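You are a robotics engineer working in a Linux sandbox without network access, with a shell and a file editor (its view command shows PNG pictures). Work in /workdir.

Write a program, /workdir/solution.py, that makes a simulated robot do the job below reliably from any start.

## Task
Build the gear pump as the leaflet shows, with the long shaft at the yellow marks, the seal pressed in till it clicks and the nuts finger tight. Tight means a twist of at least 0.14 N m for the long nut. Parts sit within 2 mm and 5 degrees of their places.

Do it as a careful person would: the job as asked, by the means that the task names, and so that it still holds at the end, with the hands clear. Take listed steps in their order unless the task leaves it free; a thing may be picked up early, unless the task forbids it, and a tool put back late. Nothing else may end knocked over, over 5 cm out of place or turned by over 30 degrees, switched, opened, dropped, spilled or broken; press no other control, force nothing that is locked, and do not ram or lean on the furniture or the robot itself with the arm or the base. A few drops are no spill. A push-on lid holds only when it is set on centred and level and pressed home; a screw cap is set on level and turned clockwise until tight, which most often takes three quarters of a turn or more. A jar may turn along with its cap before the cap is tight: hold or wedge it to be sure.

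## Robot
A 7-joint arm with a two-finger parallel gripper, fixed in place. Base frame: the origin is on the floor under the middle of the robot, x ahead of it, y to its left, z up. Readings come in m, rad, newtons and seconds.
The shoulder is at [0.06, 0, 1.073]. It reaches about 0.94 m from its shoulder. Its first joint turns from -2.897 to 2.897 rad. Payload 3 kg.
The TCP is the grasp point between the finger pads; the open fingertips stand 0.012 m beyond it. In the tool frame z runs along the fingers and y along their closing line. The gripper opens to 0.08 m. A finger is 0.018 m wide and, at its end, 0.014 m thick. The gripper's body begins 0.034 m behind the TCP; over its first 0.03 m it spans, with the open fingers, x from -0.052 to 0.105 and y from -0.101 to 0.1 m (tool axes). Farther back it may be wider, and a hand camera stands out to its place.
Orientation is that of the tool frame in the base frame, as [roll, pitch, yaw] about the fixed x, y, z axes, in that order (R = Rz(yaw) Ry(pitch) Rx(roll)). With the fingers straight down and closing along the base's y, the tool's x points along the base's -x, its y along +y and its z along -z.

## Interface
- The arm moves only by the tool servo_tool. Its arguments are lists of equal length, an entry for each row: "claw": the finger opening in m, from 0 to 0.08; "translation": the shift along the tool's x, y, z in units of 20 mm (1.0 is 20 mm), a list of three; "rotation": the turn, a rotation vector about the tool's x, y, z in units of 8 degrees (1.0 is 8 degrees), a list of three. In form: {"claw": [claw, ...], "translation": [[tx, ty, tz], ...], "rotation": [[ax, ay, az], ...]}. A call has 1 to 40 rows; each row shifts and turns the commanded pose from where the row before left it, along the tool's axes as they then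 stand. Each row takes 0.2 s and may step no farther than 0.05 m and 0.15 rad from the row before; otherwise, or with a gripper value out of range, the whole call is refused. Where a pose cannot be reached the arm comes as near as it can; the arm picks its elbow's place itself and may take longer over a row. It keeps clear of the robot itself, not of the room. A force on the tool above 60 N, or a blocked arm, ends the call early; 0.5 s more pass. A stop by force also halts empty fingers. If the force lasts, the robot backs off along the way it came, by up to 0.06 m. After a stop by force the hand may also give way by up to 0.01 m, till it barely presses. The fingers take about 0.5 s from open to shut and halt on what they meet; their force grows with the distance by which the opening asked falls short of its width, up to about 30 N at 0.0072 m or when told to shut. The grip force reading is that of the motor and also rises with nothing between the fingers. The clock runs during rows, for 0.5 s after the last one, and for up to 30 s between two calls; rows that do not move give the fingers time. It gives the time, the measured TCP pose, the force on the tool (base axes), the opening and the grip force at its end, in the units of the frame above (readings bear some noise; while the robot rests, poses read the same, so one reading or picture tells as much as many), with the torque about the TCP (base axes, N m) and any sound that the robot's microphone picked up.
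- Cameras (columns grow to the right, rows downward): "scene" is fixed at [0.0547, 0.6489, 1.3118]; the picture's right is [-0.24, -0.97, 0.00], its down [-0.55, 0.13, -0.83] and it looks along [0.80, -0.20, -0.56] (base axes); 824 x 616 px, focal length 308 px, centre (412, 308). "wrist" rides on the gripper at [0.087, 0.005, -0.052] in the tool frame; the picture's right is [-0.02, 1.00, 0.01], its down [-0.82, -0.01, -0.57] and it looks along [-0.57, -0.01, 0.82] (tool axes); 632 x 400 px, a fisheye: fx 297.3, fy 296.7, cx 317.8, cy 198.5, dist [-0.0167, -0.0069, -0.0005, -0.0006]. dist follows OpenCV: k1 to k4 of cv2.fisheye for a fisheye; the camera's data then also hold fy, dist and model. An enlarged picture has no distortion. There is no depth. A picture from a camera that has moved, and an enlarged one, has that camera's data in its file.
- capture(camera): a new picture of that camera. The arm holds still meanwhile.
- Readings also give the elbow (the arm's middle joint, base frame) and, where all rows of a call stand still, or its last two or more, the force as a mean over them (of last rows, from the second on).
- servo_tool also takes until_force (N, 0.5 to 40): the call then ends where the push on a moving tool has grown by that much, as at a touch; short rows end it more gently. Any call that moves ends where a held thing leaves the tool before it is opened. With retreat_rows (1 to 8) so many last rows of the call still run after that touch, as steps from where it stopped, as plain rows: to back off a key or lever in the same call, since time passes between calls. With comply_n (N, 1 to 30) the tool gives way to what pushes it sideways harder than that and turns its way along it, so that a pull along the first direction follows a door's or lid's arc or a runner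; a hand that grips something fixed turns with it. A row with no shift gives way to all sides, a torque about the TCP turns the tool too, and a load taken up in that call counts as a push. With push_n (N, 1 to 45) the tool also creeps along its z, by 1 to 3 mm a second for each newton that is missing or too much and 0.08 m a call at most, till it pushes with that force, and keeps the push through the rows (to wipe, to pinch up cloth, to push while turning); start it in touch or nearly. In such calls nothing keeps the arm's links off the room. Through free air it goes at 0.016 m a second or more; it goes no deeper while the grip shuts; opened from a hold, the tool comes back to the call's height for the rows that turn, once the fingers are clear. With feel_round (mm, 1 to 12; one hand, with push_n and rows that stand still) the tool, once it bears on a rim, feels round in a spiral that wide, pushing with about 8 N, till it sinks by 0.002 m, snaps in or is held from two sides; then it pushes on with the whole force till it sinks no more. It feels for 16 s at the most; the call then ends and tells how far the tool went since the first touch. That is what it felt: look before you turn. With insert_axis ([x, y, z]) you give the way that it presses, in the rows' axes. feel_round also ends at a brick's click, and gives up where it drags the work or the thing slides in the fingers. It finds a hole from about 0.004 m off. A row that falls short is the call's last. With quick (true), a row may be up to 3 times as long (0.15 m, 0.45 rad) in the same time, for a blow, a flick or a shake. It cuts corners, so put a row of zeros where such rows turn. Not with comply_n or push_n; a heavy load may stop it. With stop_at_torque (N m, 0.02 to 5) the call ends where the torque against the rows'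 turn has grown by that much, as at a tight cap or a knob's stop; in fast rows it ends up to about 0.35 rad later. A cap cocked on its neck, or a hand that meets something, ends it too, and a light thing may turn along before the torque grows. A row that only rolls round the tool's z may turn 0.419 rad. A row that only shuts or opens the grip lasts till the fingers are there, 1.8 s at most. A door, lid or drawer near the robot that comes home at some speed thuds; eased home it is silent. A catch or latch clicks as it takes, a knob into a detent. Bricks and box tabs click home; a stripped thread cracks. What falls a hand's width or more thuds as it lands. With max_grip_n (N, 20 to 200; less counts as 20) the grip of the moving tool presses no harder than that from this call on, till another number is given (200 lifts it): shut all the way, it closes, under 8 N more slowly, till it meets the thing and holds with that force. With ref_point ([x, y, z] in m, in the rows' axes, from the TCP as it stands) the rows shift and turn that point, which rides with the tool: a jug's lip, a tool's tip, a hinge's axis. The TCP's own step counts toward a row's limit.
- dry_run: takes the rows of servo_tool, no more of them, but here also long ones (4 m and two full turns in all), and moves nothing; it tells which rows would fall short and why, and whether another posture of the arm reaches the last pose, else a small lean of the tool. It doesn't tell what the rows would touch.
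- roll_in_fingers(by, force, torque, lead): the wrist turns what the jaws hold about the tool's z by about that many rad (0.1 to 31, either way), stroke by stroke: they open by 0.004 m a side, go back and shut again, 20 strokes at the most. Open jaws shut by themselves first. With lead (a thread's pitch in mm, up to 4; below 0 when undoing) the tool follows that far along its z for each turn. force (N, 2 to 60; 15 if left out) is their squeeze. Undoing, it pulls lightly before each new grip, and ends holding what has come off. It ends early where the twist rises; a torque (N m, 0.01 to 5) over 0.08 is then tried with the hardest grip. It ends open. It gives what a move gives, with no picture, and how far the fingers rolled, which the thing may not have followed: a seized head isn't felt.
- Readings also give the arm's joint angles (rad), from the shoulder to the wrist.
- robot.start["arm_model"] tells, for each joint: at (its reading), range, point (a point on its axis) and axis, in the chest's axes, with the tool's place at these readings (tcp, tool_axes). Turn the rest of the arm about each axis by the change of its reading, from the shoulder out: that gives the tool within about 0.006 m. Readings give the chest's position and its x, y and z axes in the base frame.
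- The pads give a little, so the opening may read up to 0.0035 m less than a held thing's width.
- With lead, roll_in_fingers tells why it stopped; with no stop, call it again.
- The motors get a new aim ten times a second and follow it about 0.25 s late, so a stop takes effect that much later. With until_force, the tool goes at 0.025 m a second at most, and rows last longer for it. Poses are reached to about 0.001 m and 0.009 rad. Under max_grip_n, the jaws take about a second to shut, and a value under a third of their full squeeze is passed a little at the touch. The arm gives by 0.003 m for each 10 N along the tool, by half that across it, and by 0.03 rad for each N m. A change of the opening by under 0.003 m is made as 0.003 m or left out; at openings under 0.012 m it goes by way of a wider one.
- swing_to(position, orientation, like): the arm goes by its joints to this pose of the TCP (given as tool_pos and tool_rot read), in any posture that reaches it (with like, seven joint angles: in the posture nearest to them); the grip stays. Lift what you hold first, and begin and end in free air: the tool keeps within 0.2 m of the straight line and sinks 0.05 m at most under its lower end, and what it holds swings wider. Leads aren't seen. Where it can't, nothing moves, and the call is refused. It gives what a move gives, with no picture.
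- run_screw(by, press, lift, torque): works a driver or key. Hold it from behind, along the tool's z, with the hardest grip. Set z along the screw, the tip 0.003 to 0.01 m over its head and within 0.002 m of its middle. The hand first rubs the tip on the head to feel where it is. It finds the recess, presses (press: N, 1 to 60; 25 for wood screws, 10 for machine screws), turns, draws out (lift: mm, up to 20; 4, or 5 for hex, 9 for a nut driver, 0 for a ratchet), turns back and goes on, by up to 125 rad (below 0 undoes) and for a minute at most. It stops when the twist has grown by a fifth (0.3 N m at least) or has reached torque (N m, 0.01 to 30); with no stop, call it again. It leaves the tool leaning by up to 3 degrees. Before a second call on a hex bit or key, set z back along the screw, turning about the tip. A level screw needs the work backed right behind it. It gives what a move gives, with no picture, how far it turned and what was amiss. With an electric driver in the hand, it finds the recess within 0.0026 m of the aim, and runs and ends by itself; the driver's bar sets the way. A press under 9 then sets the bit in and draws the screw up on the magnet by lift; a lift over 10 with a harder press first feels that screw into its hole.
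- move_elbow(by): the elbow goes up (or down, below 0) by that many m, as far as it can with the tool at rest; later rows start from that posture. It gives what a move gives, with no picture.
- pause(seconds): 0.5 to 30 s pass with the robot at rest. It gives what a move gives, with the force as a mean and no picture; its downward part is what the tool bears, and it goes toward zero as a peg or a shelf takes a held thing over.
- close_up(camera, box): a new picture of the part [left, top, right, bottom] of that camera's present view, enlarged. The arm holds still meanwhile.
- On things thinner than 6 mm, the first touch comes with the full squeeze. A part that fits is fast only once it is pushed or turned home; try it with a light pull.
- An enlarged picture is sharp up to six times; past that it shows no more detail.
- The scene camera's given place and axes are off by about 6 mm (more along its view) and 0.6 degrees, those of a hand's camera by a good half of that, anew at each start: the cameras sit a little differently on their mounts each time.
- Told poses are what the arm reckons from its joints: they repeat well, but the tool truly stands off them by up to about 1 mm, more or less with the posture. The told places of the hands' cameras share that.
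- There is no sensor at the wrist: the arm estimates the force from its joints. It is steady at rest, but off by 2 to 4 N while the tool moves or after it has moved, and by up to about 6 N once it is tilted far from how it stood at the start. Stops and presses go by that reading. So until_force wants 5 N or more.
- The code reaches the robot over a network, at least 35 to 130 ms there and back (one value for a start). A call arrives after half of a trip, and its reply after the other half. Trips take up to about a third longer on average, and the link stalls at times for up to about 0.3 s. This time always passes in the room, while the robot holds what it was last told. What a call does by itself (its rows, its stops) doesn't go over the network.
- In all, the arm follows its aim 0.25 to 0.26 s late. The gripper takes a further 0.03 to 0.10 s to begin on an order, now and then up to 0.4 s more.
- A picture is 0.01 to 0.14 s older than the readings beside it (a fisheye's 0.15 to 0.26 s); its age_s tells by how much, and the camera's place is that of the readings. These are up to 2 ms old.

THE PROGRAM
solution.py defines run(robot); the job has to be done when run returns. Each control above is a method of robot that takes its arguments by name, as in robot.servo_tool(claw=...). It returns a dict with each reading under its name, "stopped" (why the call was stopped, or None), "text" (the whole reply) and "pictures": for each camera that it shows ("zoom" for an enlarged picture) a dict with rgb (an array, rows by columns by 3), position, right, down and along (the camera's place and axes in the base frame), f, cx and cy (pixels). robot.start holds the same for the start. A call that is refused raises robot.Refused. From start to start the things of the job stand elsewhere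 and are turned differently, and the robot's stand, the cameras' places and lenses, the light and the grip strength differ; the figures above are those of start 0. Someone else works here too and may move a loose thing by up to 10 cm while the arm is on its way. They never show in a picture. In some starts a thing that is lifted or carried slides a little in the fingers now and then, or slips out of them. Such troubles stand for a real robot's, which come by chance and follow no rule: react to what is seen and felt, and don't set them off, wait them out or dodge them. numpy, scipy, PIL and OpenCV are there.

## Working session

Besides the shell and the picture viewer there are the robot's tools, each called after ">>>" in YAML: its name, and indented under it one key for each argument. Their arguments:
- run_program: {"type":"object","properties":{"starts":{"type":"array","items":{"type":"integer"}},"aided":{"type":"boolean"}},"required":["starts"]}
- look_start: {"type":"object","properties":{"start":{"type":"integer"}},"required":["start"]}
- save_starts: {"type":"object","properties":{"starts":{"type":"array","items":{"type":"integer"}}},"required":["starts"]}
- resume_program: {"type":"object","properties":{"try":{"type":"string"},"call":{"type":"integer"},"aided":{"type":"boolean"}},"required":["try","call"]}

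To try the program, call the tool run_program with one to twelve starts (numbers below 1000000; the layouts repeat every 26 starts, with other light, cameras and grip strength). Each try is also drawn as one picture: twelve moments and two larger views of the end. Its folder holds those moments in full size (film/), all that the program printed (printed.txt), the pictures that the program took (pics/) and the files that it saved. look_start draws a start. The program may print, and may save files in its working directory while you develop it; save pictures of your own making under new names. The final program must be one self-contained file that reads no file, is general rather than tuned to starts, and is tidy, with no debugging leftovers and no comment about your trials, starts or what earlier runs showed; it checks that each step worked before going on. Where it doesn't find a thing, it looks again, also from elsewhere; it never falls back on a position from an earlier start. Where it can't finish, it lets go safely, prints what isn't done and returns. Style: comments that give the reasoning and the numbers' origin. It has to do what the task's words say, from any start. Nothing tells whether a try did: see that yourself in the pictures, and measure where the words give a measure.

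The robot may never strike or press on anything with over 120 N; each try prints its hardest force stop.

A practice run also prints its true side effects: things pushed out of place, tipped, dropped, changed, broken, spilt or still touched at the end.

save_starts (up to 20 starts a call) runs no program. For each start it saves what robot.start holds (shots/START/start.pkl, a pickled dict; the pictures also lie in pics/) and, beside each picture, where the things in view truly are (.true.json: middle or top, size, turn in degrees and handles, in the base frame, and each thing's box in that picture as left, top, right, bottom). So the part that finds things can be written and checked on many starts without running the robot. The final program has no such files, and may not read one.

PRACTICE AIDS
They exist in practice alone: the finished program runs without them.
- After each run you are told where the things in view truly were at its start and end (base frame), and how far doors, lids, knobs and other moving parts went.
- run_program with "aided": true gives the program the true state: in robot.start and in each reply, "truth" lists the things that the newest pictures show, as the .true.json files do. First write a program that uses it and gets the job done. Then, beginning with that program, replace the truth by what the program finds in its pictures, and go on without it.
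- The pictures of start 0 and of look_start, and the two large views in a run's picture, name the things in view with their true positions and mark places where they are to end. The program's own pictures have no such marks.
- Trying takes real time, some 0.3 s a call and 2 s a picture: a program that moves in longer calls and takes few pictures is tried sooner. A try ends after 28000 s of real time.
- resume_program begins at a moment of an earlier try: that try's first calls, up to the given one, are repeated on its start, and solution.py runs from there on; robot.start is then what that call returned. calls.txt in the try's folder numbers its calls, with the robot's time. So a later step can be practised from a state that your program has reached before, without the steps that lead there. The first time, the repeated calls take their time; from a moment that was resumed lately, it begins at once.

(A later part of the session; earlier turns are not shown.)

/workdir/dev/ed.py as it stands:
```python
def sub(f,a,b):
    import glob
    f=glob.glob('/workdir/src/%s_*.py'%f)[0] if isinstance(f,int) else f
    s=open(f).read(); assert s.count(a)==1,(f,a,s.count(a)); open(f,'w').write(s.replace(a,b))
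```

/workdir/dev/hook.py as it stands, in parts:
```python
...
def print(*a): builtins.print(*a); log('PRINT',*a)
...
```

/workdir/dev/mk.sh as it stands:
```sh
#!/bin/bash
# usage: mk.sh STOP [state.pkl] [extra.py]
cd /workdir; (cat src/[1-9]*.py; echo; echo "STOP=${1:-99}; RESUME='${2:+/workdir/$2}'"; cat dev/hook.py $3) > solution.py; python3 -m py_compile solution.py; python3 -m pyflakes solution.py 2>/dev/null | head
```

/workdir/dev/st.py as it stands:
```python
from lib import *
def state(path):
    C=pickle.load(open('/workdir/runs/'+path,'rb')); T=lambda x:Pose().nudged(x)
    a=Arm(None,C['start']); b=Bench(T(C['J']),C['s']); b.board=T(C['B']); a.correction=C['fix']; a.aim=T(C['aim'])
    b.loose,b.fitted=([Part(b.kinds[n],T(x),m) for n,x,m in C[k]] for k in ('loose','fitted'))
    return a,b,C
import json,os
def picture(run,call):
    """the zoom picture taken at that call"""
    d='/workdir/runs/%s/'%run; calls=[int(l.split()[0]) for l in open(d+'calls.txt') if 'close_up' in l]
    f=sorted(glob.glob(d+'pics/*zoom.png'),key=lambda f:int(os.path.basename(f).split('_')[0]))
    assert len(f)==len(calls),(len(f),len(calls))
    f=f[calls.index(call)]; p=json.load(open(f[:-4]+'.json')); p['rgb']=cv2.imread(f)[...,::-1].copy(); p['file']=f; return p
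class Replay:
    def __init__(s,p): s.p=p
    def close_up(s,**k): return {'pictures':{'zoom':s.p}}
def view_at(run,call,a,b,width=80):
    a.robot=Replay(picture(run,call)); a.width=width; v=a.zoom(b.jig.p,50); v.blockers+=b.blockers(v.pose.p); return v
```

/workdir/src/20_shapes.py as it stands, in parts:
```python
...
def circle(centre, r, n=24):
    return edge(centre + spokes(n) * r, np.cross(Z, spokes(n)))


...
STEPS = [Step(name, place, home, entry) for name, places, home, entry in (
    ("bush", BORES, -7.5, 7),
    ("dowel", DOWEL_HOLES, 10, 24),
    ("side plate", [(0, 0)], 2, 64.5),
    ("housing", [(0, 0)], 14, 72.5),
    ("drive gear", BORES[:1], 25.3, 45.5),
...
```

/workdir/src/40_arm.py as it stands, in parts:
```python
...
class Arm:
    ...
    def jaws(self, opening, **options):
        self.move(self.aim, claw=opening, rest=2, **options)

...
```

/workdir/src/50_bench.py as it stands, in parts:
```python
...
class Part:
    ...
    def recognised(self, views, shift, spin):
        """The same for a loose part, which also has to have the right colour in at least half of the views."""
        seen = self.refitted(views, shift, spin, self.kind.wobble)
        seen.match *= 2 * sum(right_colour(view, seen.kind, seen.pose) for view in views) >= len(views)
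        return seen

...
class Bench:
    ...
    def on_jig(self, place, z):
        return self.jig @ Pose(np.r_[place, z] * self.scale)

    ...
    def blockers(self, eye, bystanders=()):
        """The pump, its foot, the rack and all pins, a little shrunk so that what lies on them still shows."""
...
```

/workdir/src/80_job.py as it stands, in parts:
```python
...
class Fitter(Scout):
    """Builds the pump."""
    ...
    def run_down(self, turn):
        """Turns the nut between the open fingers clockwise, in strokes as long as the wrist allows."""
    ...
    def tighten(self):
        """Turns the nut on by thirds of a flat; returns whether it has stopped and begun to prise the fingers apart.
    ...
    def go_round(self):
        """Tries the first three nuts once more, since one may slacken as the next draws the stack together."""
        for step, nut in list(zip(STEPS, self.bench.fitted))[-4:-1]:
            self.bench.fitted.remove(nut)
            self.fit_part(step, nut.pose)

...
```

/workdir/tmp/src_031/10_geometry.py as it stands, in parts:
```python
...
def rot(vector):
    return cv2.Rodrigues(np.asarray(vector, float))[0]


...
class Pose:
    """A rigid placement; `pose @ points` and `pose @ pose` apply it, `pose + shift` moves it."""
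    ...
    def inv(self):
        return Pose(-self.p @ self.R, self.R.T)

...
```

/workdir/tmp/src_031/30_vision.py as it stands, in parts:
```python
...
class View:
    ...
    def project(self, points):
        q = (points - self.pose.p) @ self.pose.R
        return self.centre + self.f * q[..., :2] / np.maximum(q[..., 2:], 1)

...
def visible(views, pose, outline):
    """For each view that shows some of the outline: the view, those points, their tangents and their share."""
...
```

```bash
cd /workdir && cat > tmp/e4.py <<'E'
from ed import sub
sub(70,'''seen.match -= 0.07 * lying  # the outline of a lying part is mostly straight, as many other edges are''','''seen.match -= 0.07 * (lying and part.kind.name == "dowel")  # any straight edge matches half of it''')
E
dev/py tmp/e4.py; dev/lg 031_start255 | head -8 | cut -c1-150; dev/lg 031_start258 | head -8 | cut -c1-150
cat > tmp/t.py <<'E'
from st import *
ims=[]
for run,call in (('031_start246',102),('031_start246',172),('031_start247',127)):
    a,b,C=state(run+'/state01.pkl'); p=[p for p in b.loose if p.kind.name=='bush'][0]
    v=view_at(run,call,a,b,p.kind.grip+12); r0=p.recognised([v],1.5,60)
    v.blockers+=b.blockers(v.pose.p,[o for o in b.loose if o is not p]); r=p.recognised([v],1.5,60)
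    print(run,r0.match,r.match,b.jig.inv()@p.pose.p,b.jig.inv()@r.pose.p)
    im=np.ascontiguousarray(v.rgb[...,::-1])
    for _,P,_,_ in visible([v],r.pose,p.kind.outline):
        for u in v.project(r.pose@P): cv2.circle(im,tuple(int(x) for x in u),2,(255,0,255),-1)
    ims.append(cv2.resize(im,(450,450)))
cv2.imwrite('/workdir/tmp/a.png',np.hstack(ims))
E
dev/py tmp/t.py
```

```text
42|50|49 cal [646.5 421.2 792.5][0 0 -845] 0.9492 [-0.3 1.1 0.1 -0.5 5 3.3]
78|108|296 see washer 0.68 d [0 0.2 -0.3][0 0 0] J [-165.8 -174.9 -30.8]
84|114|302 see washer 0.67 d [0.1 0.1 -0][0 0 0] J [-214 -175.2 -31]
90|120|308 see washer 0.67 d [-0 0.2 -0.2][0 0 0] J [-264.9 -173.3 -31]
96|126|315 see washer 0.65 d [0.2 -0.3 0.9][0 0 0] J [-313.5 -175.4 -30.7]
96|126|315 stock [('sid', 0.86, ([-299., 11., -31])), ('sid', 0.85, ([-166., 11., -31])), ('cov', 0.77, ([-269., -113., -30])), ('hou', 0.77, ([-26., 
96|126|315 STEP 0 bush
96|126|315 pick [58.6 -163.8 -34.1]
6|5|8 REFUSED swing_to it found no way there; nothing moved
54|58|68 cal [575.4 426.7 790.3][0 0 -829] 0.9292 [3.4 3.2 -2 1.7 -2.4 -0.8]
90|111|301 see nut 0.51 d [0.5 -0.2 -0.4][0 0 74] J [119.4 -246.1 -41]
90|111|301 stock [('sid', 0.89, ([-293., 11., -30])), ('hou', 0.88, ([-20., -140., -30])), ('sid', 0.87, ([-163., 11., -31])), ('cov', 0.78, ([-60., -
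90|111|301 STEP 0 bush
90|111|301 pick [-114.4 -221.5 -33.6]
94|121|310 see bush 0.71 d [0.4 -0.2 0.8][0 0 0] J [-114 -221.3 -32.8]
99|127|322 see bush 0.62 d [-0.5 0.1 -0.9][0 0 0] J [-114.6 -221.7 -1]
031_start246 0.0 0.578089013383131 [264 33.58 -33.68] [265.58 33.9 -33.57]
031_start246 0.0 0.5830065359477123 [264 33.58 -33.68] [265.54 33.89 -33.22]
031_start247 0.0 0.6517647058823529 [336.27 35.89 -35.12] [336.46 35.3 -34.86]
```

View /workdir/tmp/a.png

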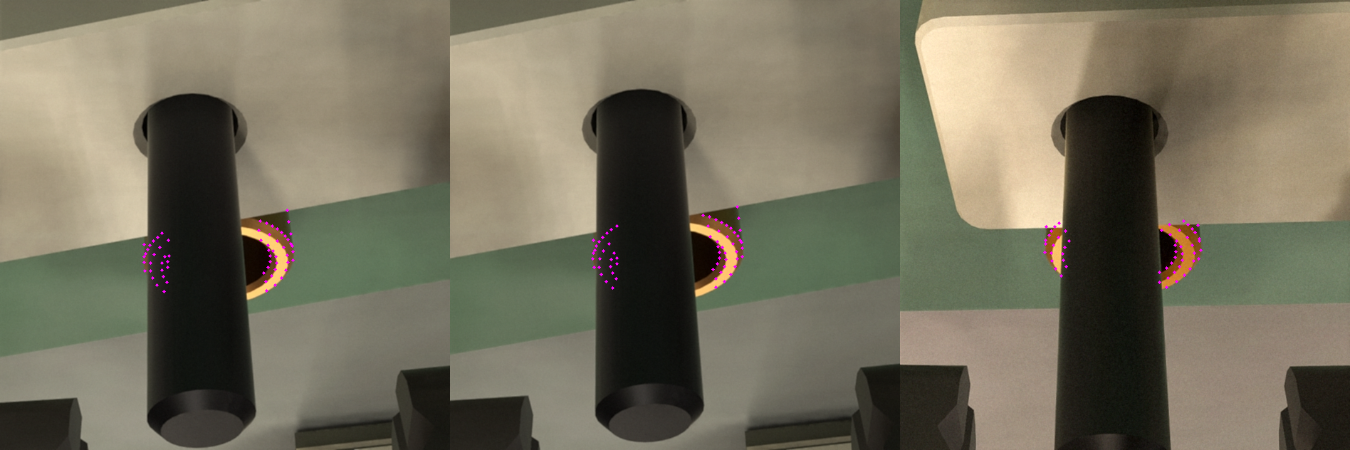

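```bash
cd /workdir && cat > tmp/t.py <<'E'
from st import *
a,b,C=state('031_start234/state18.pkl')
class Fake:
    Refused=Exception
    def __init__(s): s.P=a.aim; s.q=1.5; s.w=18; s.turn=0
    def servo_tool(s,claw,translation,rotation,**k):
        assert len(claw)==len(translation)==len(rotation)<=40
        for c,t,r in zip(claw,translation,rotation):
            r=np.radians(8)*np.array(r); assert norm(r)<=(.419 if norm(t)==0 and norm(r[:2])==0 else .15),(t,r)
            s.P=s.P@Pose(np.array(t)*20,rot(r)); s.q+=r[2]
            if c==0: s.turn+=r[2]
            s.w=c*1000 if c else 12.4+(s.turn>3)*.8
        print(len(claw),k,round(s.q,2),s.w,round(s.turn,2))
        return {'tool_pos':s.P.p/1000,'tool_rot':Rotation.from_matrix(s.P.R).as_euler('xyz'),'joint angles':[0]*6+[s.q],'grip_width':s.w/1000,'contact_force':[0]*3,'moment':[0]*3,'stopped':None}
a.robot=Fake(); F=Fitter(a); F.bench=b; a.jaws(18); F.run_down(1.5); print(F.tighten())
F.screw_on=lambda k,s,p:(print(s.place,b.jig.inv()@p.p),p)[1]
b.fitted.append(Part(b.kinds['nut'],b.on_jig(STEPS[-1].place,60))); F.go_round(); print(len(b.fitted))
E
dev/py tmp/t.py; dev/mk.sh 99
```

```text
3 {} 1.5 18.0 0
9 {} -0.59 12.4 0.0
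4 {'stop_at_torque': 0.4} 0.91 12.4 1.5
3 {} 0.91 18.0 1.5
14 {'max_grip_n': 35} -3.28 12.4 1.5
1 {} -2.93 12.4 1.85
1 {} -2.59 12.4 2.2
1 {} -2.24 12.4 2.55
1 {} -1.89 12.4 2.9
1 {} -1.54 13.200000000000001 3.25
3 {'max_grip_n': 200} -1.54 18.0 3.25
True
(-42, 19) [-42.02 18.62 60.87]
(42, -19) [42.24 -18.84 60.96]
(42, 19) [42.24 18.67 60.94]
19
```

>>> run_program:
  starts: [265,266,268,271,272,274,276,277,278,279,280,285]

```text
start 265: the program ran to its end; ended at 1327 s after 851 calls; force stops 0; side effects: none; picture: runs/032_start265/film.png
truly, at the start (base frame, m): drive gear middle [0.83, 0.273, 0.789], turned -50.0 degrees; idler gear middle [0.867, 0.231, 0.778], turned -50.0 degrees; journal bush middle [0.683, 0.125, 0.756], turned -100.0 degrees; dowel pin middle [0.886, 0.175, 0.773], turned 163.0 degrees; side plate middle [0.621, 0.526, 0.76], turned -50.0 degrees; journal bush middle [0.594, 0.327, 0.756], turned 6.0 degrees; dowel pin middle [0.94, 0.145, 0.773], turned -176.0 degrees; side plate middle [0.533, 0.629, 0.76], turned -50.0 degrees; gear housing middle [0.569, 0.234, 0.76], turned -43.0 degrees; pump front cover middle [0.368, 0.611, 0.759], turned 124.0 degrees; thick washer middle [0.381, 0.516, 0.76], turned -61.0 degrees; thick washer middle [0.413, 0.477, 0.76], turned -39.0 degrees; thick washer middle [0.445, 0.44, 0.76], turned 119.0 degrees; thick washer middle [0.479, 0.402, 0.76], turned -72.0 degrees; shaft seal middle [0.82, 0.079, 0.755], turned 33.0 degrees; long nut middle [0.626, 0.145, 0.757], turned 30.0 degrees
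truly, at the end (base frame, m): drive gear middle [0.714, 0.399, 0.815], turned -49.0 degrees; side plate middle [0.723, 0.389, 0.792], turned -49.0 degrees; side plate middle [0.723, 0.389, 0.816], turned -49.0 degrees; gear housing middle [0.723, 0.389, 0.804], turned -49.0 degrees; pump front cover middle [0.723, 0.389, 0.828], turned -49.0 degrees; thick washer middle [0.735, 0.346, 0.841], turned -65.0 degrees; thick washer middle [0.682, 0.408, 0.841], turned -44.0 degrees; thick washer middle [0.763, 0.37, 0.841], turned 115.0 degrees; thick washer middle [0.71, 0.432, 0.841], turned -76.0 degrees; shaft seal middle [0.714, 0.399, 0.836], turned 29.0 degrees; long nut middle [0.71, 0.432, 0.85], turned 1.0 degrees; long nut middle [0.735, 0.346, 0.85], turned -178.0 degrees; long nut middle [0.763, 0.371, 0.85], turned -179.0 degrees; long nut middle [0.682, 0.408, 0.85], turned -59.0 degrees; gear pump board middle [0.658, 0.334, 0.755], turned -50.0 degrees; pump rear cover middle [0.722, 0.389, 0.801], turned -49.0 degrees
The pump is built.

start 266: the program ran to its end; ended at 1401 s after 1198 calls; force stops 0; side effects: none; picture: runs/032_start266/film.png
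truly, at the start (base frame, m): drive gear middle [0.708, 0.276, 0.794], turned -48.0 degrees; idler gear middle [0.745, 0.234, 0.783], turned -48.0 degrees; journal bush middle [0.56, 0.255, 0.762], turned 80.0 degrees; dowel pin middle [0.782, 0.193, 0.778], turned -57.0 degrees; side plate middle [0.494, 0.52, 0.765], turned -48.0 degrees; journal bush middle [0.439, 0.264, 0.762], turned -26.0 degrees; dowel pin middle [0.798, 0.144, 0.778], turned -106.0 degrees; side plate middle [0.404, 0.62, 0.765], turned -48.0 degrees; gear housing middle [0.386, 0.454, 0.765], turned 140.0 degrees; pump front cover middle [0.36, 0.274, 0.764], turned 26.0 degrees; thick washer middle [0.255, 0.506, 0.765], turned -30.0 degrees; thick washer middle [0.289, 0.467, 0.765], turned 136.0 degrees; thick washer middle [0.322, 0.43, 0.765], turned 150.0 degrees; thick washer middle [0.355, 0.394, 0.765], turned -32.0 degrees; shaft seal middle [0.698, 0.138, 0.76], turned -31.0 degrees; long nut middle [0.529, 0.124, 0.762], turned 177.0 degrees
truly, at the end (base frame, m): drive gear middle [0.589, 0.397, 0.82], turned -47.0 degrees; side plate middle [0.598, 0.388, 0.797], turned -48.0 degrees; side plate middle [0.598, 0.387, 0.82], turned -48.0 degrees; gear housing middle [0.598, 0.388, 0.809], turned 132.0 degrees; pump front cover middle [0.598, 0.387, 0.833], turned -48.0 degrees; thick washer middle [0.557, 0.406, 0.845], turned -30.0 degrees; thick washer middle [0.639, 0.37, 0.845], turned 133.0 degrees; thick washer middle [0.726, 0.431, 0.749], turned -3.0 degrees; thick washer middle [0.585, 0.43, 0.845], turned -39.0 degrees; shaft seal middle [0.589, 0.397, 0.841], turned -34.0 degrees; long nut middle [0.529, 0.124, 0.762], turned 177.0 degrees; long nut middle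 [0.638, 0.138, 0.762], turned -69.0 degrees; long nut middle [0.621, 0.038, 0.762], turned 66.0 degrees; long nut middle [0.704, 0.023, 0.762], turned 102.0 degrees; gear pump board middle [0.535, 0.331, 0.76], turned -48.0 degrees; pump rear cover middle [0.598, 0.388, 0.805], turned -48.0 degrees
cover: the cover slipped out of the fingers; trying again
washer: the washer slipped out of the fingers; trying again
washer: no washer is to be seen; trying again
washer: no washer is to be seen; trying again
washer: no washer is to be seen; trying again
washer: no washer is to be seen; trying again
washer: no washer is to be seen; trying again
washer: no washer is to be seen; trying again
washer: no washer is to be seen; trying again
washer: no washer is to be seen; trying again
washer: no washer is to be seen; trying again
washer: no washer is to be seen; trying again
washer: no washer is to be seen; trying again
washer: no washer is to be seen; trying again
Not finished: the washer could not be fitted. Still to be fitted: washer, nut, nut, nut, nut.

start 268: the program ran to its end; ended at 1372 s after 911 calls; force stops 0; side effects: none; picture: runs/032_start268/film.png
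truly, at the start (base frame, m): drive gear middle [0.844, 0.209, 0.78], turned -52.0 degrees; idler gear middle [0.877, 0.166, 0.769], turned -52.0 degrees; journal bush middle [0.655, 0.086, 0.749], turned -169.0 degrees; dowel pin middle [0.911, 0.124, 0.765], turned -107.0 degrees; side plate middle [0.652, 0.463, 0.752], turned -52.0 degrees; journal bush middle [0.612, 0.272, 0.749], turned 58.0 degrees; dowel pin middle [0.918, 0.084, 0.765], turned -44.0 degrees; side plate middle [0.571, 0.566, 0.752], turned -52.0 degrees; gear housing middle [0.589, 0.149, 0.752], turned 158.0 degrees; pump front cover middle [0.329, 0.501, 0.75], turned -144.0 degrees; thick washer middle [0.417, 0.463, 0.752], turned -44.0 degrees; thick washer middle [0.448, 0.427, 0.752], turned -60.0 degrees; thick washer middle [0.476, 0.388, 0.752], turned 126.0 degrees; thick washer middle [0.507, 0.348, 0.752], turned -54.0 degrees; shaft seal middle [0.845, 0.009, 0.747], turned -141.0 degrees; long nut middle [0.671, 0.132, 0.749], turned 133.0 degrees
truly, at the end (base frame, m): drive gear middle [0.735, 0.336, 0.805], turned -50.0 degrees; side plate middle [0.743, 0.326, 0.784], turned -52.0 degrees; side plate middle [0.743, 0.326, 0.806], turned -52.0 degrees; gear housing middle [0.743, 0.326, 0.795], turned 128.0 degrees; pump front cover middle [0.743, 0.326, 0.818], turned -51.0 degrees; thick washer middle [0.754, 0.284, 0.83], turned -49.0 degrees; thick washer middle [0.704, 0.346, 0.83], turned -52.0 degrees; thick washer middle [0.782, 0.306, 0.83], turned 119.0 degrees; thick washer middle [0.733, 0.368, 0.83], turned -101.0 degrees; shaft seal middle [0.735, 0.336, 0.826], turned -148.0 degrees; long nut middle [0.753, 0.284, 0.839], turned 138.0 degrees;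 long nut middle [0.733, 0.368, 0.839], turned -165.0 degrees; long nut middle [0.782, 0.306, 0.839], turned -43.0 degrees; long nut middle [0.705, 0.346, 0.839], turned 19.0 degrees; gear pump board middle [0.678, 0.275, 0.747], turned -52.0 degrees; pump rear cover middle [0.743, 0.326, 0.791], turned -52.0 degrees
washer: the washer slipped out of the fingers; trying again
The pump is built.

start 271: the program ran to its end; ended at 1327 s after 904 calls; force stops 0; side effects: none; picture: runs/032_start271/film.png
truly, at the start (base frame, m): drive gear middle [0.806, 0.28, 0.792], turned -52.0 degrees; idler gear middle [0.841, 0.235, 0.78], turned -52.0 degrees; journal bush middle [0.714, 0.056, 0.759], turned 77.0 degrees; dowel pin middle [0.877, 0.19, 0.776], turned 138.0 degrees; side plate middle [0.604, 0.546, 0.762], turned -52.0 degrees; journal bush middle [0.871, 0.102, 0.759], turned 130.0 degrees; dowel pin middle [0.912, 0.145, 0.776], turned 7.0 degrees; side plate middle [0.519, 0.655, 0.762], turned -52.0 degrees; gear housing middle [0.525, 0.313, 0.762], turned 32.0 degrees; pump front cover middle [0.409, 0.665, 0.763], turned 43.0 degrees; thick washer middle [0.359, 0.549, 0.762], turned -75.0 degrees; thick washer middle [0.39, 0.509, 0.762], turned 105.0 degrees; thick washer middle [0.421, 0.469, 0.762], turned -52.0 degrees; thick washer middle [0.452, 0.428, 0.762], turned -39.0 degrees; shaft seal middle [0.85, 0.071, 0.757], turned -176.0 degrees; long nut middle [0.609, 0.165, 0.759], turned -66.0 degrees
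truly, at the end (base frame, m): drive gear middle [0.692, 0.413, 0.818], turned -52.0 degrees; side plate middle [0.7, 0.403, 0.795], turned -52.0 degrees; side plate middle [0.7, 0.403, 0.819], turned -52.0 degrees; gear housing middle [0.7, 0.403, 0.807], turned -52.0 degrees; pump front cover middle [0.7, 0.403, 0.832], turned -52.0 degrees; thick washer middle [0.711, 0.359, 0.845], turned -82.0 degrees; thick washer middle [0.66, 0.425, 0.845], turned 83.0 degrees; thick washer middle [0.74, 0.382, 0.845], turned -74.0 degrees; thick washer middle [0.689, 0.447, 0.845], turned -10.0 degrees; shaft seal middle [0.691, 0.414, 0.84], turned 175.0 degrees; long nut middle [0.689, 0.447, 0.854], turned 36.0 degrees; long nut middle [0.711, 0.359, 0.854], turned 34.0 degrees; long nut middle [0.66, 0.424, 0.854], turned 146.0 degrees; long nut middle [0.74, 0.382, 0.854], turned -27.0 degrees; gear pump board middle [0.633, 0.349, 0.757], turned -52.0 degrees; pump rear cover middle [0.7, 0.403, 0.804], turned -52.0 degrees
seal: the fingers closed to 0 mm, which is not the seal's width; trying again
The pump is built.

start 272: the program ran to its end; ended at 212 s after 163 calls; force stops 0; side effects: none; picture: runs/032_start272/film.png
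truly, at the start (base frame, m): drive gear middle [0.779, 0.16, 0.787], turned -50.0 degrees; idler gear middle [0.814, 0.118, 0.777], turned -50.0 degrees; journal bush middle [0.572, 0.237, 0.756], turned -123.0 degrees; dowel pin middle [0.849, 0.076, 0.772], turned 70.0 degrees; side plate middle [0.58, 0.407, 0.759], turned -50.0 degrees; dowel pin middle [0.89, 0.011, 0.772], turned -77.0 degrees; side plate middle [0.496, 0.508, 0.759], turned -50.0 degrees; gear housing middle [0.583, 0.123, 0.759], turned -2.0 degrees; pump front cover middle [0.361, 0.484, 0.76], turned -143.0 degrees; thick washer middle [0.346, 0.401, 0.759], turned -52.0 degrees; thick washer middle [0.378, 0.365, 0.759], turned 121.0 degrees; thick washer middle [0.407, 0.327, 0.759], turned 148.0 degrees; thick washer middle [0.44, 0.29, 0.759], turned 119.0 degrees; shaft seal middle [0.799, -0.044, 0.754], turned -115.0 degrees; long nut middle [0.609, 0.009, 0.756], turned -159.0 degrees; long nut middle [0.742, 0.034, 0.756], turned 133.0 degrees
truly, at the end (base frame, m): drive gear middle [0.779, 0.16, 0.787], turned -50.0 degrees; idler gear middle [0.814, 0.118, 0.777], turned -50.0 degrees; journal bush middle [0.471, 0.212, 0.756], turned -124.0 degrees; dowel pin middle [0.849, 0.076, 0.772], turned 70.0 degrees; side plate middle [0.58, 0.407, 0.759], turned -50.0 degrees; journal bush middle [0.873, 0.091, 0.756], turned -43.0 degrees; dowel pin middle [0.89, 0.011, 0.772], turned -77.0 degrees; side plate middle [0.496, 0.508, 0.759], turned -50.0 degrees; gear housing middle [0.583, 0.123, 0.759], turned -2.0 degrees; pump front cover middle [0.361, 0.484, 0.76], turned -143.0 degrees; thick washer middle [0.346, 0.401, 0.759], turned -52.0 degrees; thick washer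 middle [0.378, 0.365, 0.759], turned 121.0 degrees; thick washer middle [0.407, 0.327, 0.759], turned 148.0 degrees; thick washer middle [0.44, 0.29, 0.759], turned 119.0 degrees; shaft seal middle [0.799, -0.044, 0.754], turned -115.0 degrees; long nut middle [0.609, 0.009, 0.756], turned -159.0 degrees
Not finished: the bush cannot be gripped squarely. Still to be fitted: bush, bush, dowel, dowel, side plate, housing, drive gear, idler gear, side plate, cover, seal, washer, washer, washer, washer, nut, nut, nut, nut.

start 274: the program ran to its end; ended at 1372 s after 919 calls; force stops 0; side effects: none; picture: runs/032_start274/film.png
truly, at the start (base frame, m): drive gear middle [0.818, 0.206, 0.785], turned -51.0 degrees; idler gear middle [0.853, 0.163, 0.774], turned -51.0 degrees; journal bush middle [0.87, 0.008, 0.753], turned 116.0 degrees; dowel pin middle [0.888, 0.119, 0.77], turned 69.0 degrees; side plate middle [0.619, 0.46, 0.756], turned -51.0 degrees; journal bush middle [0.618, 0.039, 0.746], turned 48.0 degrees; dowel pin middle [0.928, 0.101, 0.77], turned -169.0 degrees; side plate middle [0.535, 0.563, 0.756], turned -51.0 degrees; gear housing middle [0.692, 0.132, 0.756], turned 81.0 degrees; pump front cover middle [0.334, 0.392, 0.756], turned -17.0 degrees; thick washer middle [0.38, 0.458, 0.756], turned -70.0 degrees; thick washer middle [0.413, 0.419, 0.756], turned -40.0 degrees; thick washer middle [0.443, 0.381, 0.756], turned 134.0 degrees; thick washer middle [0.476, 0.34, 0.756], turned -43.0 degrees; shaft seal middle [0.844, 0.087, 0.752], turned 10.0 degrees; long nut middle [0.607, 0.124, 0.754], turned -73.0 degrees
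truly, at the end (base frame, m): drive gear middle [0.706, 0.331, 0.811], turned -51.0 degrees; side plate middle [0.714, 0.321, 0.789], turned -52.0 degrees; side plate middle [0.714, 0.321, 0.812], turned -51.0 degrees; gear housing middle [0.714, 0.321, 0.8], turned 128.0 degrees; pump front cover middle [0.714, 0.321, 0.824], turned -51.0 degrees; thick washer middle [0.726, 0.278, 0.837], turned -80.0 degrees; thick washer middle [0.675, 0.342, 0.837], turned -47.0 degrees; thick washer middle [0.753, 0.301, 0.837], turned 128.0 degrees; thick washer middle [0.704, 0.363, 0.837], turned -77.0 degrees; shaft seal middle [0.706, 0.331, 0.832], turned 4.0 degrees; long nut middle [0.704, 0.364, 0.845], turned 112.0 degrees; long nut middle [0.725, 0.279, 0.845], turned -66.0 degrees; long nut middle [0.754, 0.301, 0.845], turned -78.0 degrees; long nut middle [0.675, 0.341, 0.845], turned 118.0 degrees; gear pump board middle [0.65, 0.269, 0.752], turned -51.0 degrees; pump rear cover middle [0.714, 0.321, 0.797], turned -52.0 degrees
nut: the nut slipped out of the fingers; trying again
The pump is built.

start 276: the program ran to its end; ended at 1199 s after 821 calls; force stops 0; side effects: none; picture: runs/032_start276/film.png
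truly, at the start (base frame, m): drive gear middle [0.665, 0.388, 0.791], turned -40.0 degrees; idler gear middle [0.708, 0.352, 0.78], turned -40.0 degrees; journal bush middle [0.682, 0.157, 0.759], turned -114.0 degrees; dowel pin middle [0.751, 0.316, 0.775], turned -51.0 degrees; side plate middle [0.417, 0.599, 0.762], turned -40.0 degrees; journal bush middle [0.413, 0.314, 0.759], turned 159.0 degrees; dowel pin middle [0.794, 0.281, 0.775], turned 161.0 degrees; side plate middle [0.312, 0.685, 0.762], turned -40.0 degrees; gear housing middle [0.394, 0.396, 0.762], turned 159.0 degrees; pump front cover middle [0.155, 0.617, 0.763], turned 155.0 degrees; thick washer middle [0.181, 0.55, 0.762], turned -53.0 degrees; thick washer middle [0.221, 0.517, 0.762], turned -25.0 degrees; thick washer middle [0.258, 0.486, 0.762], turned 151.0 degrees; thick washer middle [0.299, 0.453, 0.762], turned 146.0 degrees; shaft seal middle [0.699, 0.234, 0.757], turned 179.0 degrees; long nut middle [0.496, 0.189, 0.751], turned -85.0 degrees
truly, at the end (base frame, m): drive gear middle [0.531, 0.491, 0.817], turned -39.0 degrees; side plate middle [0.541, 0.482, 0.794], turned -40.0 degrees; side plate middle [0.541, 0.483, 0.818], turned -40.0 degrees; gear housing middle [0.541, 0.482, 0.806], turned 140.0 degrees; pump front cover middle [0.541, 0.483, 0.83], turned -40.0 degrees; thick washer middle [0.56, 0.442, 0.843], turned -47.0 degrees; thick washer middle [0.497, 0.494, 0.843], turned -20.0 degrees; thick washer middle [0.584, 0.471, 0.843], turned 156.0 degrees; thick washer middle [0.521, 0.523, 0.843], turned 153.0 degrees; shaft seal middle [0.531, 0.491, 0.838], turned -176.0 degrees; long nut middle [0.521, 0.522, 0.851], turned -94.0 degrees; long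 nut middle [0.56, 0.442, 0.851], turned 28.0 degrees; long nut middle [0.583, 0.471, 0.851], turned 90.0 degrees; long nut middle [0.498, 0.494, 0.851], turned -93.0 degrees; gear pump board middle [0.485, 0.417, 0.757], turned -40.0 degrees; pump rear cover middle [0.541, 0.482, 0.802], turned -40.0 degrees
The pump is built.

start 277: the program ran to its end; ended at 1471 s after 1127 calls; force stops 0; side effects: gp nut3 on the floor; picture: runs/032_start277/film.png
truly, at the start (base frame, m): drive gear middle [0.764, -0.303, 0.794], turned -88.0 degrees; idler gear middle [0.765, -0.359, 0.782], turned -88.0 degrees; journal bush middle [0.63, -0.339, 0.761], turned 152.0 degrees; dowel pin middle [0.767, -0.416, 0.778], turned -134.0 degrees; side plate middle [0.759, 0.026, 0.764], turned -88.0 degrees; journal bush middle [0.621, -0.155, 0.761], turned 105.0 degrees; dowel pin middle [0.769, -0.472, 0.778], turned 170.0 degrees; side plate middle [0.755, 0.162, 0.764], turned -88.0 degrees; gear housing middle [0.519, -0.025, 0.764], turned 96.0 degrees; pump front cover middle [0.507, 0.187, 0.765], turned -91.0 degrees; thick washer middle [0.566, 0.172, 0.764], turned -76.0 degrees; thick washer middle [0.566, 0.121, 0.764], turned -109.0 degrees; thick washer middle [0.568, 0.07, 0.764], turned 98.0 degrees; thick washer middle [0.569, 0.018, 0.764], turned 96.0 degrees; shaft seal middle [0.66, -0.455, 0.759], turned 71.0 degrees; long nut middle [0.609, -0.183, 0.761], turned -169.0 degrees
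truly, at the end (base frame, m): drive gear middle [0.752, -0.133, 0.82], turned -89.0 degrees; side plate middle [0.752, -0.146, 0.797], turned -88.0 degrees; side plate middle [0.753, -0.146, 0.821], turned -88.0 degrees; gear housing middle [0.753, -0.146, 0.809], turned 92.0 degrees; pump front cover middle [0.753, -0.146, 0.833], turned -88.0 degrees; thick washer middle [0.736, -0.188, 0.846], turned -74.0 degrees; thick washer middle [0.733, -0.106, 0.846], turned -107.0 degrees; thick washer middle [0.772, -0.186, 0.846], turned 100.0 degrees; thick washer middle [0.77, -0.105, 0.846], turned 97.0 degrees; shaft seal middle [0.752, -0.133, 0.841], turned 73.0 degrees; long nut middle [0.735, -0.187, 0.854], turned -64.0 degrees; long nut middle [0.769, -0.105, 0.854], turned -5.0 degrees; long nut middle [0.772, -0.186, 0.854], turned 48.0 degrees; gear pump board middle [0.667, -0.147, 0.76], turned -88.0 degrees; pump rear cover middle [0.752, -0.146, 0.805], turned -88.0 degrees
nut: the nut slipped out of the fingers; trying again
nut: the nut is not where it was; trying again
nut: the fingers find no room at the nut; trying again
nut: a move through free air ended early (stopped in row 8: the force on the tool changed by as much as was asked; the commanded pose now lies on the row's line, as far along as the tool got); trying again
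nut: the fingers find no room at the nut; trying again
nut: the fingers find no room at the nut; trying again
nut: the fingers find no room at the nut; trying again
nut: the fingers find no room at the nut; trying again
nut: the fingers find no room at the nut; trying again
nut: the fingers find no room at the nut; trying again
nut: the fingers find no room at the nut; trying again
nut: the fingers find no room at the nut; trying again
nut: the fingers find no room at the nut; trying again
Not finished: the nut could not be fitted. Still to be fitted: nut.

start 278: the program ran to its end; ended at 1291 s after 856 calls; force stops 0; side effects: none; picture: runs/032_start278/film.png
truly, at the start (base frame, m): drive gear middle [0.774, 0.327, 0.784], turned -40.0 degrees; idler gear middle [0.817, 0.291, 0.772], turned -40.0 degrees; journal bush middle [0.537, 0.34, 0.751], turned 180.0 degrees; dowel pin middle [0.86, 0.255, 0.768], turned 77.0 degrees; side plate middle [0.524, 0.541, 0.754], turned -40.0 degrees; journal bush middle [0.642, 0.251, 0.751], turned -153.0 degrees; dowel pin middle [0.879, 0.213, 0.768], turned -104.0 degrees; side plate middle [0.42, 0.629, 0.754], turned -40.0 degrees; gear housing middle [0.29, 0.394, 0.753], turned 44.0 degrees; pump front cover middle [0.3, 0.588, 0.755], turned 50.0 degrees; thick washer middle [0.286, 0.491, 0.754], turned -61.0 degrees; thick washer middle [0.326, 0.458, 0.754], turned -50.0 degrees; thick washer middle [0.366, 0.428, 0.754], turned -19.0 degrees; thick washer middle [0.403, 0.396, 0.754], turned -35.0 degrees; shaft seal middle [0.799, 0.085, 0.749], turned -126.0 degrees; long nut middle [0.585, 0.224, 0.751], turned 95.0 degrees
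truly, at the end (base frame, m): drive gear middle [0.638, 0.431, 0.81], turned -41.0 degrees; side plate middle [0.647, 0.423, 0.787], turned -40.0 degrees; side plate middle [0.648, 0.423, 0.811], turned -40.0 degrees; gear housing middle [0.647, 0.423, 0.799], turned -40.0 degrees; pump front cover middle [0.648, 0.422, 0.823], turned -40.0 degrees; thick washer middle [0.667, 0.383, 0.836], turned -57.0 degrees; thick washer middle [0.605, 0.435, 0.836], turned -46.0 degrees; thick washer middle [0.691, 0.41, 0.836], turned -15.0 degrees; thick washer middle [0.629, 0.463, 0.836], turned -31.0 degrees; shaft seal middle [0.638, 0.431, 0.831], turned -121.0 degrees; long nut middle [0.628, 0.463, 0.845], turned 179.0 degrees; long nut middle [0.667, 0.382, 0.845], turned 122.0 degrees; long nut middle [0.691, 0.41, 0.845], turned -64.0 degrees; long nut middle [0.605, 0.435, 0.845], turned -118.0 degrees; gear pump board middle [0.593, 0.358, 0.75], turned -40.0 degrees; pump rear cover middle [0.648, 0.423, 0.795], turned -40.0 degrees
The pump is built.

start 279: the program ran to its end; ended at 1218 s after 874 calls; force stops 0; side effects: none; picture: runs/032_start279/film.png
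truly, at the start (base frame, m): drive gear middle [0.715, 0.259, 0.788], turned -49.0 degrees; idler gear middle [0.75, 0.218, 0.778], turned -49.0 degrees; journal bush middle [0.43, 0.238, 0.757], turned -140.0 degrees; dowel pin middle [0.784, 0.151, 0.773], turned -55.0 degrees; side plate middle [0.512, 0.5, 0.76], turned -49.0 degrees; journal bush middle [0.475, 0.186, 0.757], turned 32.0 degrees; side plate middle [0.426, 0.599, 0.76], turned -49.0 degrees; gear housing middle [0.26, 0.594, 0.757], turned -51.0 degrees; pump front cover middle [0.386, 0.291, 0.761], turned -6.0 degrees; thick washer middle [0.28, 0.49, 0.76], turned -40.0 degrees; thick washer middle [0.311, 0.455, 0.76], turned -64.0 degrees; thick washer middle [0.343, 0.416, 0.76], turned 120.0 degrees; thick washer middle [0.375, 0.38, 0.76], turned 131.0 degrees; shaft seal middle [0.764, 0.128, 0.755], turned 0.0 degrees; long nut middle [0.571, 0.175, 0.757], turned 130.0 degrees; long nut middle [0.688, 0.097, 0.757], turned -61.0 degrees
truly, at the end (base frame, m): drive gear middle [0.6, 0.38, 0.813], turned -49.0 degrees; side plate middle [0.608, 0.37, 0.792], turned -49.0 degrees; side plate middle [0.608, 0.37, 0.814], turned -49.0 degrees; gear housing middle [0.608, 0.37, 0.803], turned -49.0 degrees; pump front cover middle [0.608, 0.37, 0.826], turned -49.0 degrees; thick washer middle [0.62, 0.328, 0.838], turned -48.0 degrees; thick washer middle [0.569, 0.388, 0.838], turned -53.0 degrees; thick washer middle [0.647, 0.353, 0.838], turned 115.0 degrees; thick washer middle [0.596, 0.412, 0.838], turned 111.0 degrees; shaft seal middle [0.599, 0.38, 0.834], turned -4.0 degrees; long nut middle [0.596, 0.411, 0.847], turned 24.0 degrees; long nut middle [0.647, 0.352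, 0.847], turned -156.0 degrees; long nut middle [0.569, 0.388, 0.847], turned -33.0 degrees; long nut middle [0.62, 0.329, 0.847], turned -35.0 degrees; gear pump board middle [0.548, 0.316, 0.756], turned -49.0 degrees; pump rear cover middle [0.608, 0.37, 0.799], turned -49.0 degrees
housing: the housing slipped out of the fingers; trying again
housing: the housing caught on something 6 mm early; trying again
The pump is built.

start 280: the program ran to its end; ended at 1359 s after 928 calls; force stops 0; side effects: none; picture: runs/032_start280/film.png
truly, at the start (base frame, m): drive gear middle [0.763, 0.248, 0.788], turned -45.0 degrees; idler gear middle [0.803, 0.207, 0.776], turned -45.0 degrees; journal bush middle [0.64, 0.003, 0.75], turned -109.0 degrees; dowel pin middle [0.829, 0.153, 0.772], turned 54.0 degrees; side plate middle [0.534, 0.486, 0.758], turned -45.0 degrees; journal bush middle [0.459, 0.228, 0.755], turned 33.0 degrees; dowel pin middle [0.883, 0.127, 0.772], turned -10.0 degrees; side plate middle [0.437, 0.583, 0.758], turned -45.0 degrees; gear housing middle [0.552, 0.27, 0.758], turned 93.0 degrees; pump front cover middle [0.301, 0.571, 0.758], turned -137.0 degrees; thick washer middle [0.293, 0.459, 0.758], turned -49.0 degrees; thick washer middle [0.327, 0.423, 0.758], turned 138.0 degrees; thick washer middle [0.363, 0.387, 0.758], turned 148.0 degrees; thick washer middle [0.399, 0.349, 0.758], turned 126.0 degrees; shaft seal middle [0.845, 0.114, 0.753], turned 45.0 degrees; long nut middle [0.599, 0.076, 0.755], turned -79.0 degrees
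truly, at the end (base frame, m): drive gear middle [0.637, 0.365, 0.814], turned -46.0 degrees; side plate middle [0.646, 0.355, 0.815], turned -45.0 degrees; side plate middle [0.646, 0.355, 0.791], turned -45.0 degrees; gear housing middle [0.646, 0.355, 0.803], turned 135.0 degrees; pump front cover middle [0.646, 0.355, 0.827], turned -45.0 degrees; thick washer middle [0.662, 0.313, 0.84], turned -50.0 degrees; thick washer middle [0.604, 0.372, 0.84], turned 92.0 degrees; thick washer middle [0.688, 0.34, 0.84], turned 148.0 degrees; thick washer middle [0.63, 0.398, 0.84], turned 125.0 degrees; shaft seal middle [0.637, 0.364, 0.835], turned 61.0 degrees; long nut middle [0.63, 0.398, 0.849], turned -156.0 degrees; long nut middle [0.662, 0.313, 0.849], turned -32.0 degrees; long nut middle [0.688, 0.34, 0.849], turned -97.0 degrees; long nut middle [0.604, 0.371, 0.849], turned 144.0 degrees; gear pump board middle [0.585, 0.295, 0.754], turned -45.0 degrees; pump rear cover middle [0.646, 0.355, 0.799], turned -45.0 degrees
side plate: the side plate slipped out of the fingers; trying again
side plate: the side plate slipped out of the fingers; trying again
The pump is built.

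start 285: the program ran to its end; ended at 1217 s after 812 calls; force stops 0; side effects: none; picture: runs/032_start285/film.png
truly, at the start (base frame, m): drive gear middle [0.718, 0.255, 0.789], turned -46.0 degrees; idler gear middle [0.756, 0.214, 0.778], turned -46.0 degrees; journal bush middle [0.669, 0.118, 0.757], turned -2.0 degrees; dowel pin middle [0.804, 0.196, 0.773], turned 103.0 degrees; side plate middle [0.497, 0.493, 0.76], turned -46.0 degrees; journal bush middle [0.571, 0.194, 0.757], turned 56.0 degrees; dowel pin middle [0.833, 0.134, 0.773], turned 126.0 degrees; side plate middle [0.404, 0.59, 0.76], turned -46.0 degrees; gear housing middle [0.475, 0.137, 0.758], turned -96.0 degrees; pump front cover middle [0.306, 0.626, 0.758], turned 50.0 degrees; thick washer middle [0.258, 0.47, 0.76], turned 143.0 degrees; thick washer middle [0.295, 0.435, 0.76], turned 114.0 degrees; thick washer middle [0.328, 0.398, 0.76], turned 103.0 degrees; thick washer middle [0.361, 0.362, 0.76], turned 135.0 degrees; shaft seal middle [0.763, 0.049, 0.755], turned -66.0 degrees; long nut middle [0.57, 0.081, 0.757], turned 107.0 degrees
truly, at the end (base frame, m): drive gear middle [0.596, 0.372, 0.815], turned -46.0 degrees; side plate middle [0.605, 0.363, 0.792], turned -46.0 degrees; side plate middle [0.604, 0.363, 0.815], turned -47.0 degrees; gear housing middle [0.605, 0.363, 0.804], turned -46.0 degrees; pump front cover middle [0.604, 0.363, 0.828], turned -46.0 degrees; thick washer middle [0.62, 0.322, 0.84], turned 141.0 degrees; thick washer middle [0.564, 0.379, 0.84], turned 113.0 degrees; thick washer middle [0.645, 0.347, 0.84], turned 102.0 degrees; thick washer middle [0.59, 0.405, 0.84], turned 134.0 degrees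; shaft seal middle [0.595, 0.372, 0.835], turned -67.0 degrees; long nut middle [0.619, 0.321, 0.849], turned 135.0 degrees; long nut middle [0.59, 0.405, 0.849], turned -132.0 degrees; long nut middle [0.646, 0.347, 0.849], turned -123.0 degrees; long nut middle [0.564, 0.38, 0.849], turned 136.0 degrees; gear pump board middle [0.544, 0.305, 0.755], turned -46.0 degrees; pump rear cover middle [0.605, 0.363, 0.8], turned -46.0 degrees
The pump is built.
```

```bash
cd /workdir
for r in runs/032_*; do echo $r $(tail -1 $r/log.txt); done; for s in 266 268 274 277 279 280; do echo == $s; dev/lg 032_start$s | grep -B4 "slipped" | grep -v "stock\| V \| T " | cut -c1-230; done
```

```text
runs/032_start265 850|1327|5643 END
runs/032_start266 1198|1401|2581 END
runs/032_start268 910|1371|5645 END
runs/032_start271 904|1326|5337 END
runs/032_start272 163|212|411 END
runs/032_start274 919|1372|5663 END
runs/032_start276 821|1199|5606 END
runs/032_start277 1127|1471|4910 END
runs/032_start278 856|1291|5753 END
runs/032_start279 874|1218|5461 END
runs/032_start280 928|1359|5648 END
runs/032_start285 812|1217|4499 END
== 266
369|512|1041 see cover 0.74 d [0.4 -0.3 -0.3][0 8 3] J [-75.9 -252.9 -31]
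374|519|1080 see cover 0.63 d [0.4 -0 0.7][5 -6 6] J [-76.5 -252.3 0.9]
374|519|1080 held [-0.7 -0 5.5] [155 -5 -988] w 55.6 38.7
375|519|1091 ! servo_tool stopped in row 4: the held thing left the tool4: the held thing left the tool[-76.8 -253 93.2] [1.8, 0.9, -1.1] 0.0014
375|520|1091 PRINT cover: the cover slipped out of the fingers; trying again
--
506|685|1719 see washer 0.52 d [-0.2 0.3 -0.8][0 0 0] J [-216.1 -177 1.1]
506|685|1719 see washer 0.51 d [-0.2 0.3 -0.9][0 0 0] J [-216.2 -177 1.1]
506|685|1719 held [-0.3 -0 11.6] [-0 0 -1000] w 16.0 39.0
508|687|1730 ! swing_to the held thing left the tool: the held thing left the tool[-16.1 -5.5 90.8] [1.5, -0.9, -0.7] 0.0
508|689|1730 PRINT washer: the washer slipped out of the fingers; trying again
== 268
459|644|1937 see washer 0.47 d [-0.1 0.1 -1.4][0 0 0] J [-164.3 -171.3 2.5]
459|644|1938 see washer 0.47 d [-0.1 0.1 -1.5][0 0 0] J [-164.3 -171.4 2.4]
459|644|1938 held [-0.1 0 12.3] [0 0 -1000] w 15.6 39.9
460|644|1942 ! servo_tool stopped in row 3: the held thing left the tool3: the held thing left the tool[-164.2 -172.4 84.1] [0.5, 0.4, -0.3] 0.0
460|646|1942 PRINT washer: the washer slipped out of the fingers; trying again
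== 274
767|1161|4780 see nut 0.58 d [-0.3 0.3 0][0 0 -5] J [346.6 -113.5 -2.4]
767|1161|4780 see nut 0.58 d [-0.3 0.3 0][0 0 -5] J [346.6 -113.5 -2.4]
767|1161|4780 held [0.4 -0.1 7.2] [-0 -0 -1000] w 11.8 48.5
769|1163|4789 ! swing_to the held thing left the tool: thud | stopped: the held thing left the tool[42.9 -13.2 93.9] [-0.1, 4.2, 0.7] 0.0
769|1165|4789 PRINT nut: the nut slipped out of the fingers; trying again
== 277
634|933|3688 see nut 0.85 d [-0.1 0.4 0.6][0 0 8] J [257.7 -238.7 -33.4]
639|940|3709 see nut 0.61 d [0.2 -0.6 -0.5][0 0 0] J [257.5 -238.7 -1.7]
639|940|3709 held [-0.2 -0.6 7.7] [0 -0 -1000] w 12.1 33.7
640|940|3710 ! servo_tool stopped in row 4: the held thing left the tool4: the held thing left the tool[256.9 -239.1 79.5] [0.2, 0.6, 0.8] 0.0
640|942|3710 PRINT nut: the nut slipped out of the fingers; trying again
== 279
238|321|645 see housing 0.73 d [-0.7 -0.2 0.5][-2 1 1] J [-399 -117.1 -32.1]
243|328|658 see housing 0.62 d [-0.6 -0 -0.9][0 -4 2] J [-398.9 -117.3 -0.3]
243|328|658 held [1.1 -0 7.2] [-146 -0 -989] w 53.9 59.2
245|329|666 ! swing_to the held thing left the tool: the held thing left the tool[-48.7 -0.4 108.5] [1.7, -3.1, -0.2] 0.0
245|331|666 PRINT housing: the housing slipped out of the fingers; trying again
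== 280
202|285|601 STEP 4 side plate
202|285|601 pick [-171 12.1 -31.9]
207|295|608 see side plate 0.72 d [0.3 0.1 0.7][0 1 -2] J [-171.3 11.9 -31.2]
210|298|620 ! servo_tool stopped in row 5: the held thing left the tool5: the held thing left the tool[-171.8 12.9 3.3] [0.3, 0.2, 0.7] 0.0
210|300|620 PRINT side plate: the side plate slipped out of the fingers; trying again
--
245|336|673 see side plate 0.71 d [0.1 0.3 0.4][0 2 0] J [-171.5 12.4 -31.1]
250|342|686 see side plate 0.60 d [-0 0 0.8][0 0 -4] J [-171.7 12.3 0.5]
250|342|686 held [0 0 4.4] [0 -0 -1000] w 56.5 37.9
251|342|689 ! servo_tool stopped in row 4: the held thing left the tool4: the held thing left the tool[-171.7 11.9 86.6] [-1.4, 0.4, -0.3] 0.0195
251|344|689 PRINT side plate: the side plate slipped out of the fingers; trying again
```

```bash
cd /workdir && dev/lg 032_start272 | grep -v " jig " | cut -c1-200 | head -60
```

```text
44|46|47 cal [676.9 273.3 789.7][0 0 -877] 0.9413 [-2.5 -0.6 -3.2 -8.2 -1.9 1.3]
80|104|272 see dowel 0.55 d [-0.1 -0.2 -0][1 0 0] J [338.2 -3.3 -16.3]
80|104|272 stock [('hou', 0.89, ([56., -168., -30])), ('sid', 0.89, ([-296., 12., -30])), ('sid', 0.88, ([-165., 12., -30])), ('cov', 0.82, ([-363., -108., -30])), ('bus', 0.84, ([-39., -103., -33])),
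80|104|272 STEP 0 bush
80|104|272 pick [-38.9 -103.3 -33.3]
84|118|280 see bush 0.71 d [-0.3 -0.3 0.1][0 0 0] J [-38.9 -103.7 -33.3]
89|124|285 see bush 0.59 d [-0.4 0.3 1.4][0 0 0] J [-39.5 -103.9 -1]
89|124|285 see bush 0.59 d [-0.3 0.3 1.4][0 0 0] J [-39.5 -103.9 -0.9]
89|124|285 held [-0.3 -0.4 11.8] [-0 -0 -1000] w 15.4 66.7
89|124|285 set_down
93|132|292 see bush 0.57 d [0.1 0 0][0 0 0] J [-84.4 -197.4 -14.2]
93|132|292 see bush 0.57 d [0.1 0 0.1][0 0 0] J [-84.4 -197.3 -14.1]
100|140|309 press [-84.3 -197.6 -23.4] left 2.3 2.8/0 2.3/4 2.3/5 2.3/8 2.3/7 2.3/4
102|142|312 pick [-84.7 -197.7 -33.2]
105|145|314 see bush 0.69 d [0.4 0.2 -0.3][0 0 0] J [-84.6 -197.3 -33.5]
110|152|320 see bush 0.58 d [-0.4 0.3 2][0 0 0] J [-84.9 -197 -1.3]
110|152|320 see bush 0.59 d [-0.4 0.3 2][0 0 0] J [-84.9 -197 -1.2]
110|152|320 held [-0.3 -0.4 11.2] [-0 -0 -1000] w 15.4 67.2
110|152|320 set_down
112|154|322 see bush 0.57 d [0.1 -0 0.1][0 0 0] J [-84.3 -197.4 -14.7]
112|154|322 see bush 0.57 d [0.1 -0 0.1][0 0 0] J [-84.3 -197.4 -14.7]
121|163|346 press [-84.3 -197.6 -24] left 2.7 2.7/4 2.7/2 2.7/9 2.7/2 2.7/8 2.7/5 2.7/5 2.7/3
123|166|348 pick [-84.7 -197.7 -33.2]
126|168|351 see bush 0.68 d [0.1 -0.5 -0.1][0 0 0] J [-84.3 -197.9 -33.3]
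131|175|356 see bush 0.59 d [-0.7 0.2 1.3][0 0 0] J [-84.2 -198 -1.1]
131|175|356 see bush 0.58 d [-0.6 0.2 1.4][0 0 0] J [-84.2 -198 -1.1]
131|175|356 held [-0.6 -0.4 11.9] [-0 -0 -1000] w 15.4 67.0
131|175|356 set_down
133|177|358 see bush 0.58 d [0.1 0.1 0.1][0 0 0] J [-84.1 -197.3 -14.5]
133|177|358 see bush 0.58 d [0.1 0.1 0.1][0 0 0] J [-84.1 -197.3 -14.5]
139|184|373 press [-84.1 -197.4 -23.4] left 2.7 2.6/0 2.7/6 2.7/5 2.7/8 2.7/3
141|186|375 pick [-84.7 -197.7 -33.2]
144|189|378 see bush 0.66 d [0.1 -0.4 -0][0 0 0] J [-84.3 -197.8 -33.2]
149|195|383 see bush 0.57 d [-0.3 0.3 1.5][0 0 0] J [-84 -197.4 -1.6]
149|195|383 see bush 0.57 d [-0.2 0.4 1.5][0 0 0] J [-84 -197.3 -1.5]
149|195|383 held [-0.2 -0.4 11.7] [-0 -0 -1000] w 15.4 66.7
149|195|383 set_down
151|197|386 see bush 0.57 d [-0 -0 -0][0 0 0] J [-83.5 -197.4 -14.9]
151|197|386 see bush 0.57 d [-0.1 -0 -0.1][0 0 0] J [-83.5 -197.4 -14.9]
158|205|406 press [-84.3 -197.6 -23.4] left 2.4 2.4/1 2.4/3 2.4/8 2.4/6 2.4/6 2.4/4
160|208|409 PRINT Not finished: the bush cannot be gripped squarely Still to be fitted: bush, bush, dowel, dowel, side plate, housing, drive gear, idler gear, side plate, cover, seal, washer, washer, 
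163|212|411 END
```

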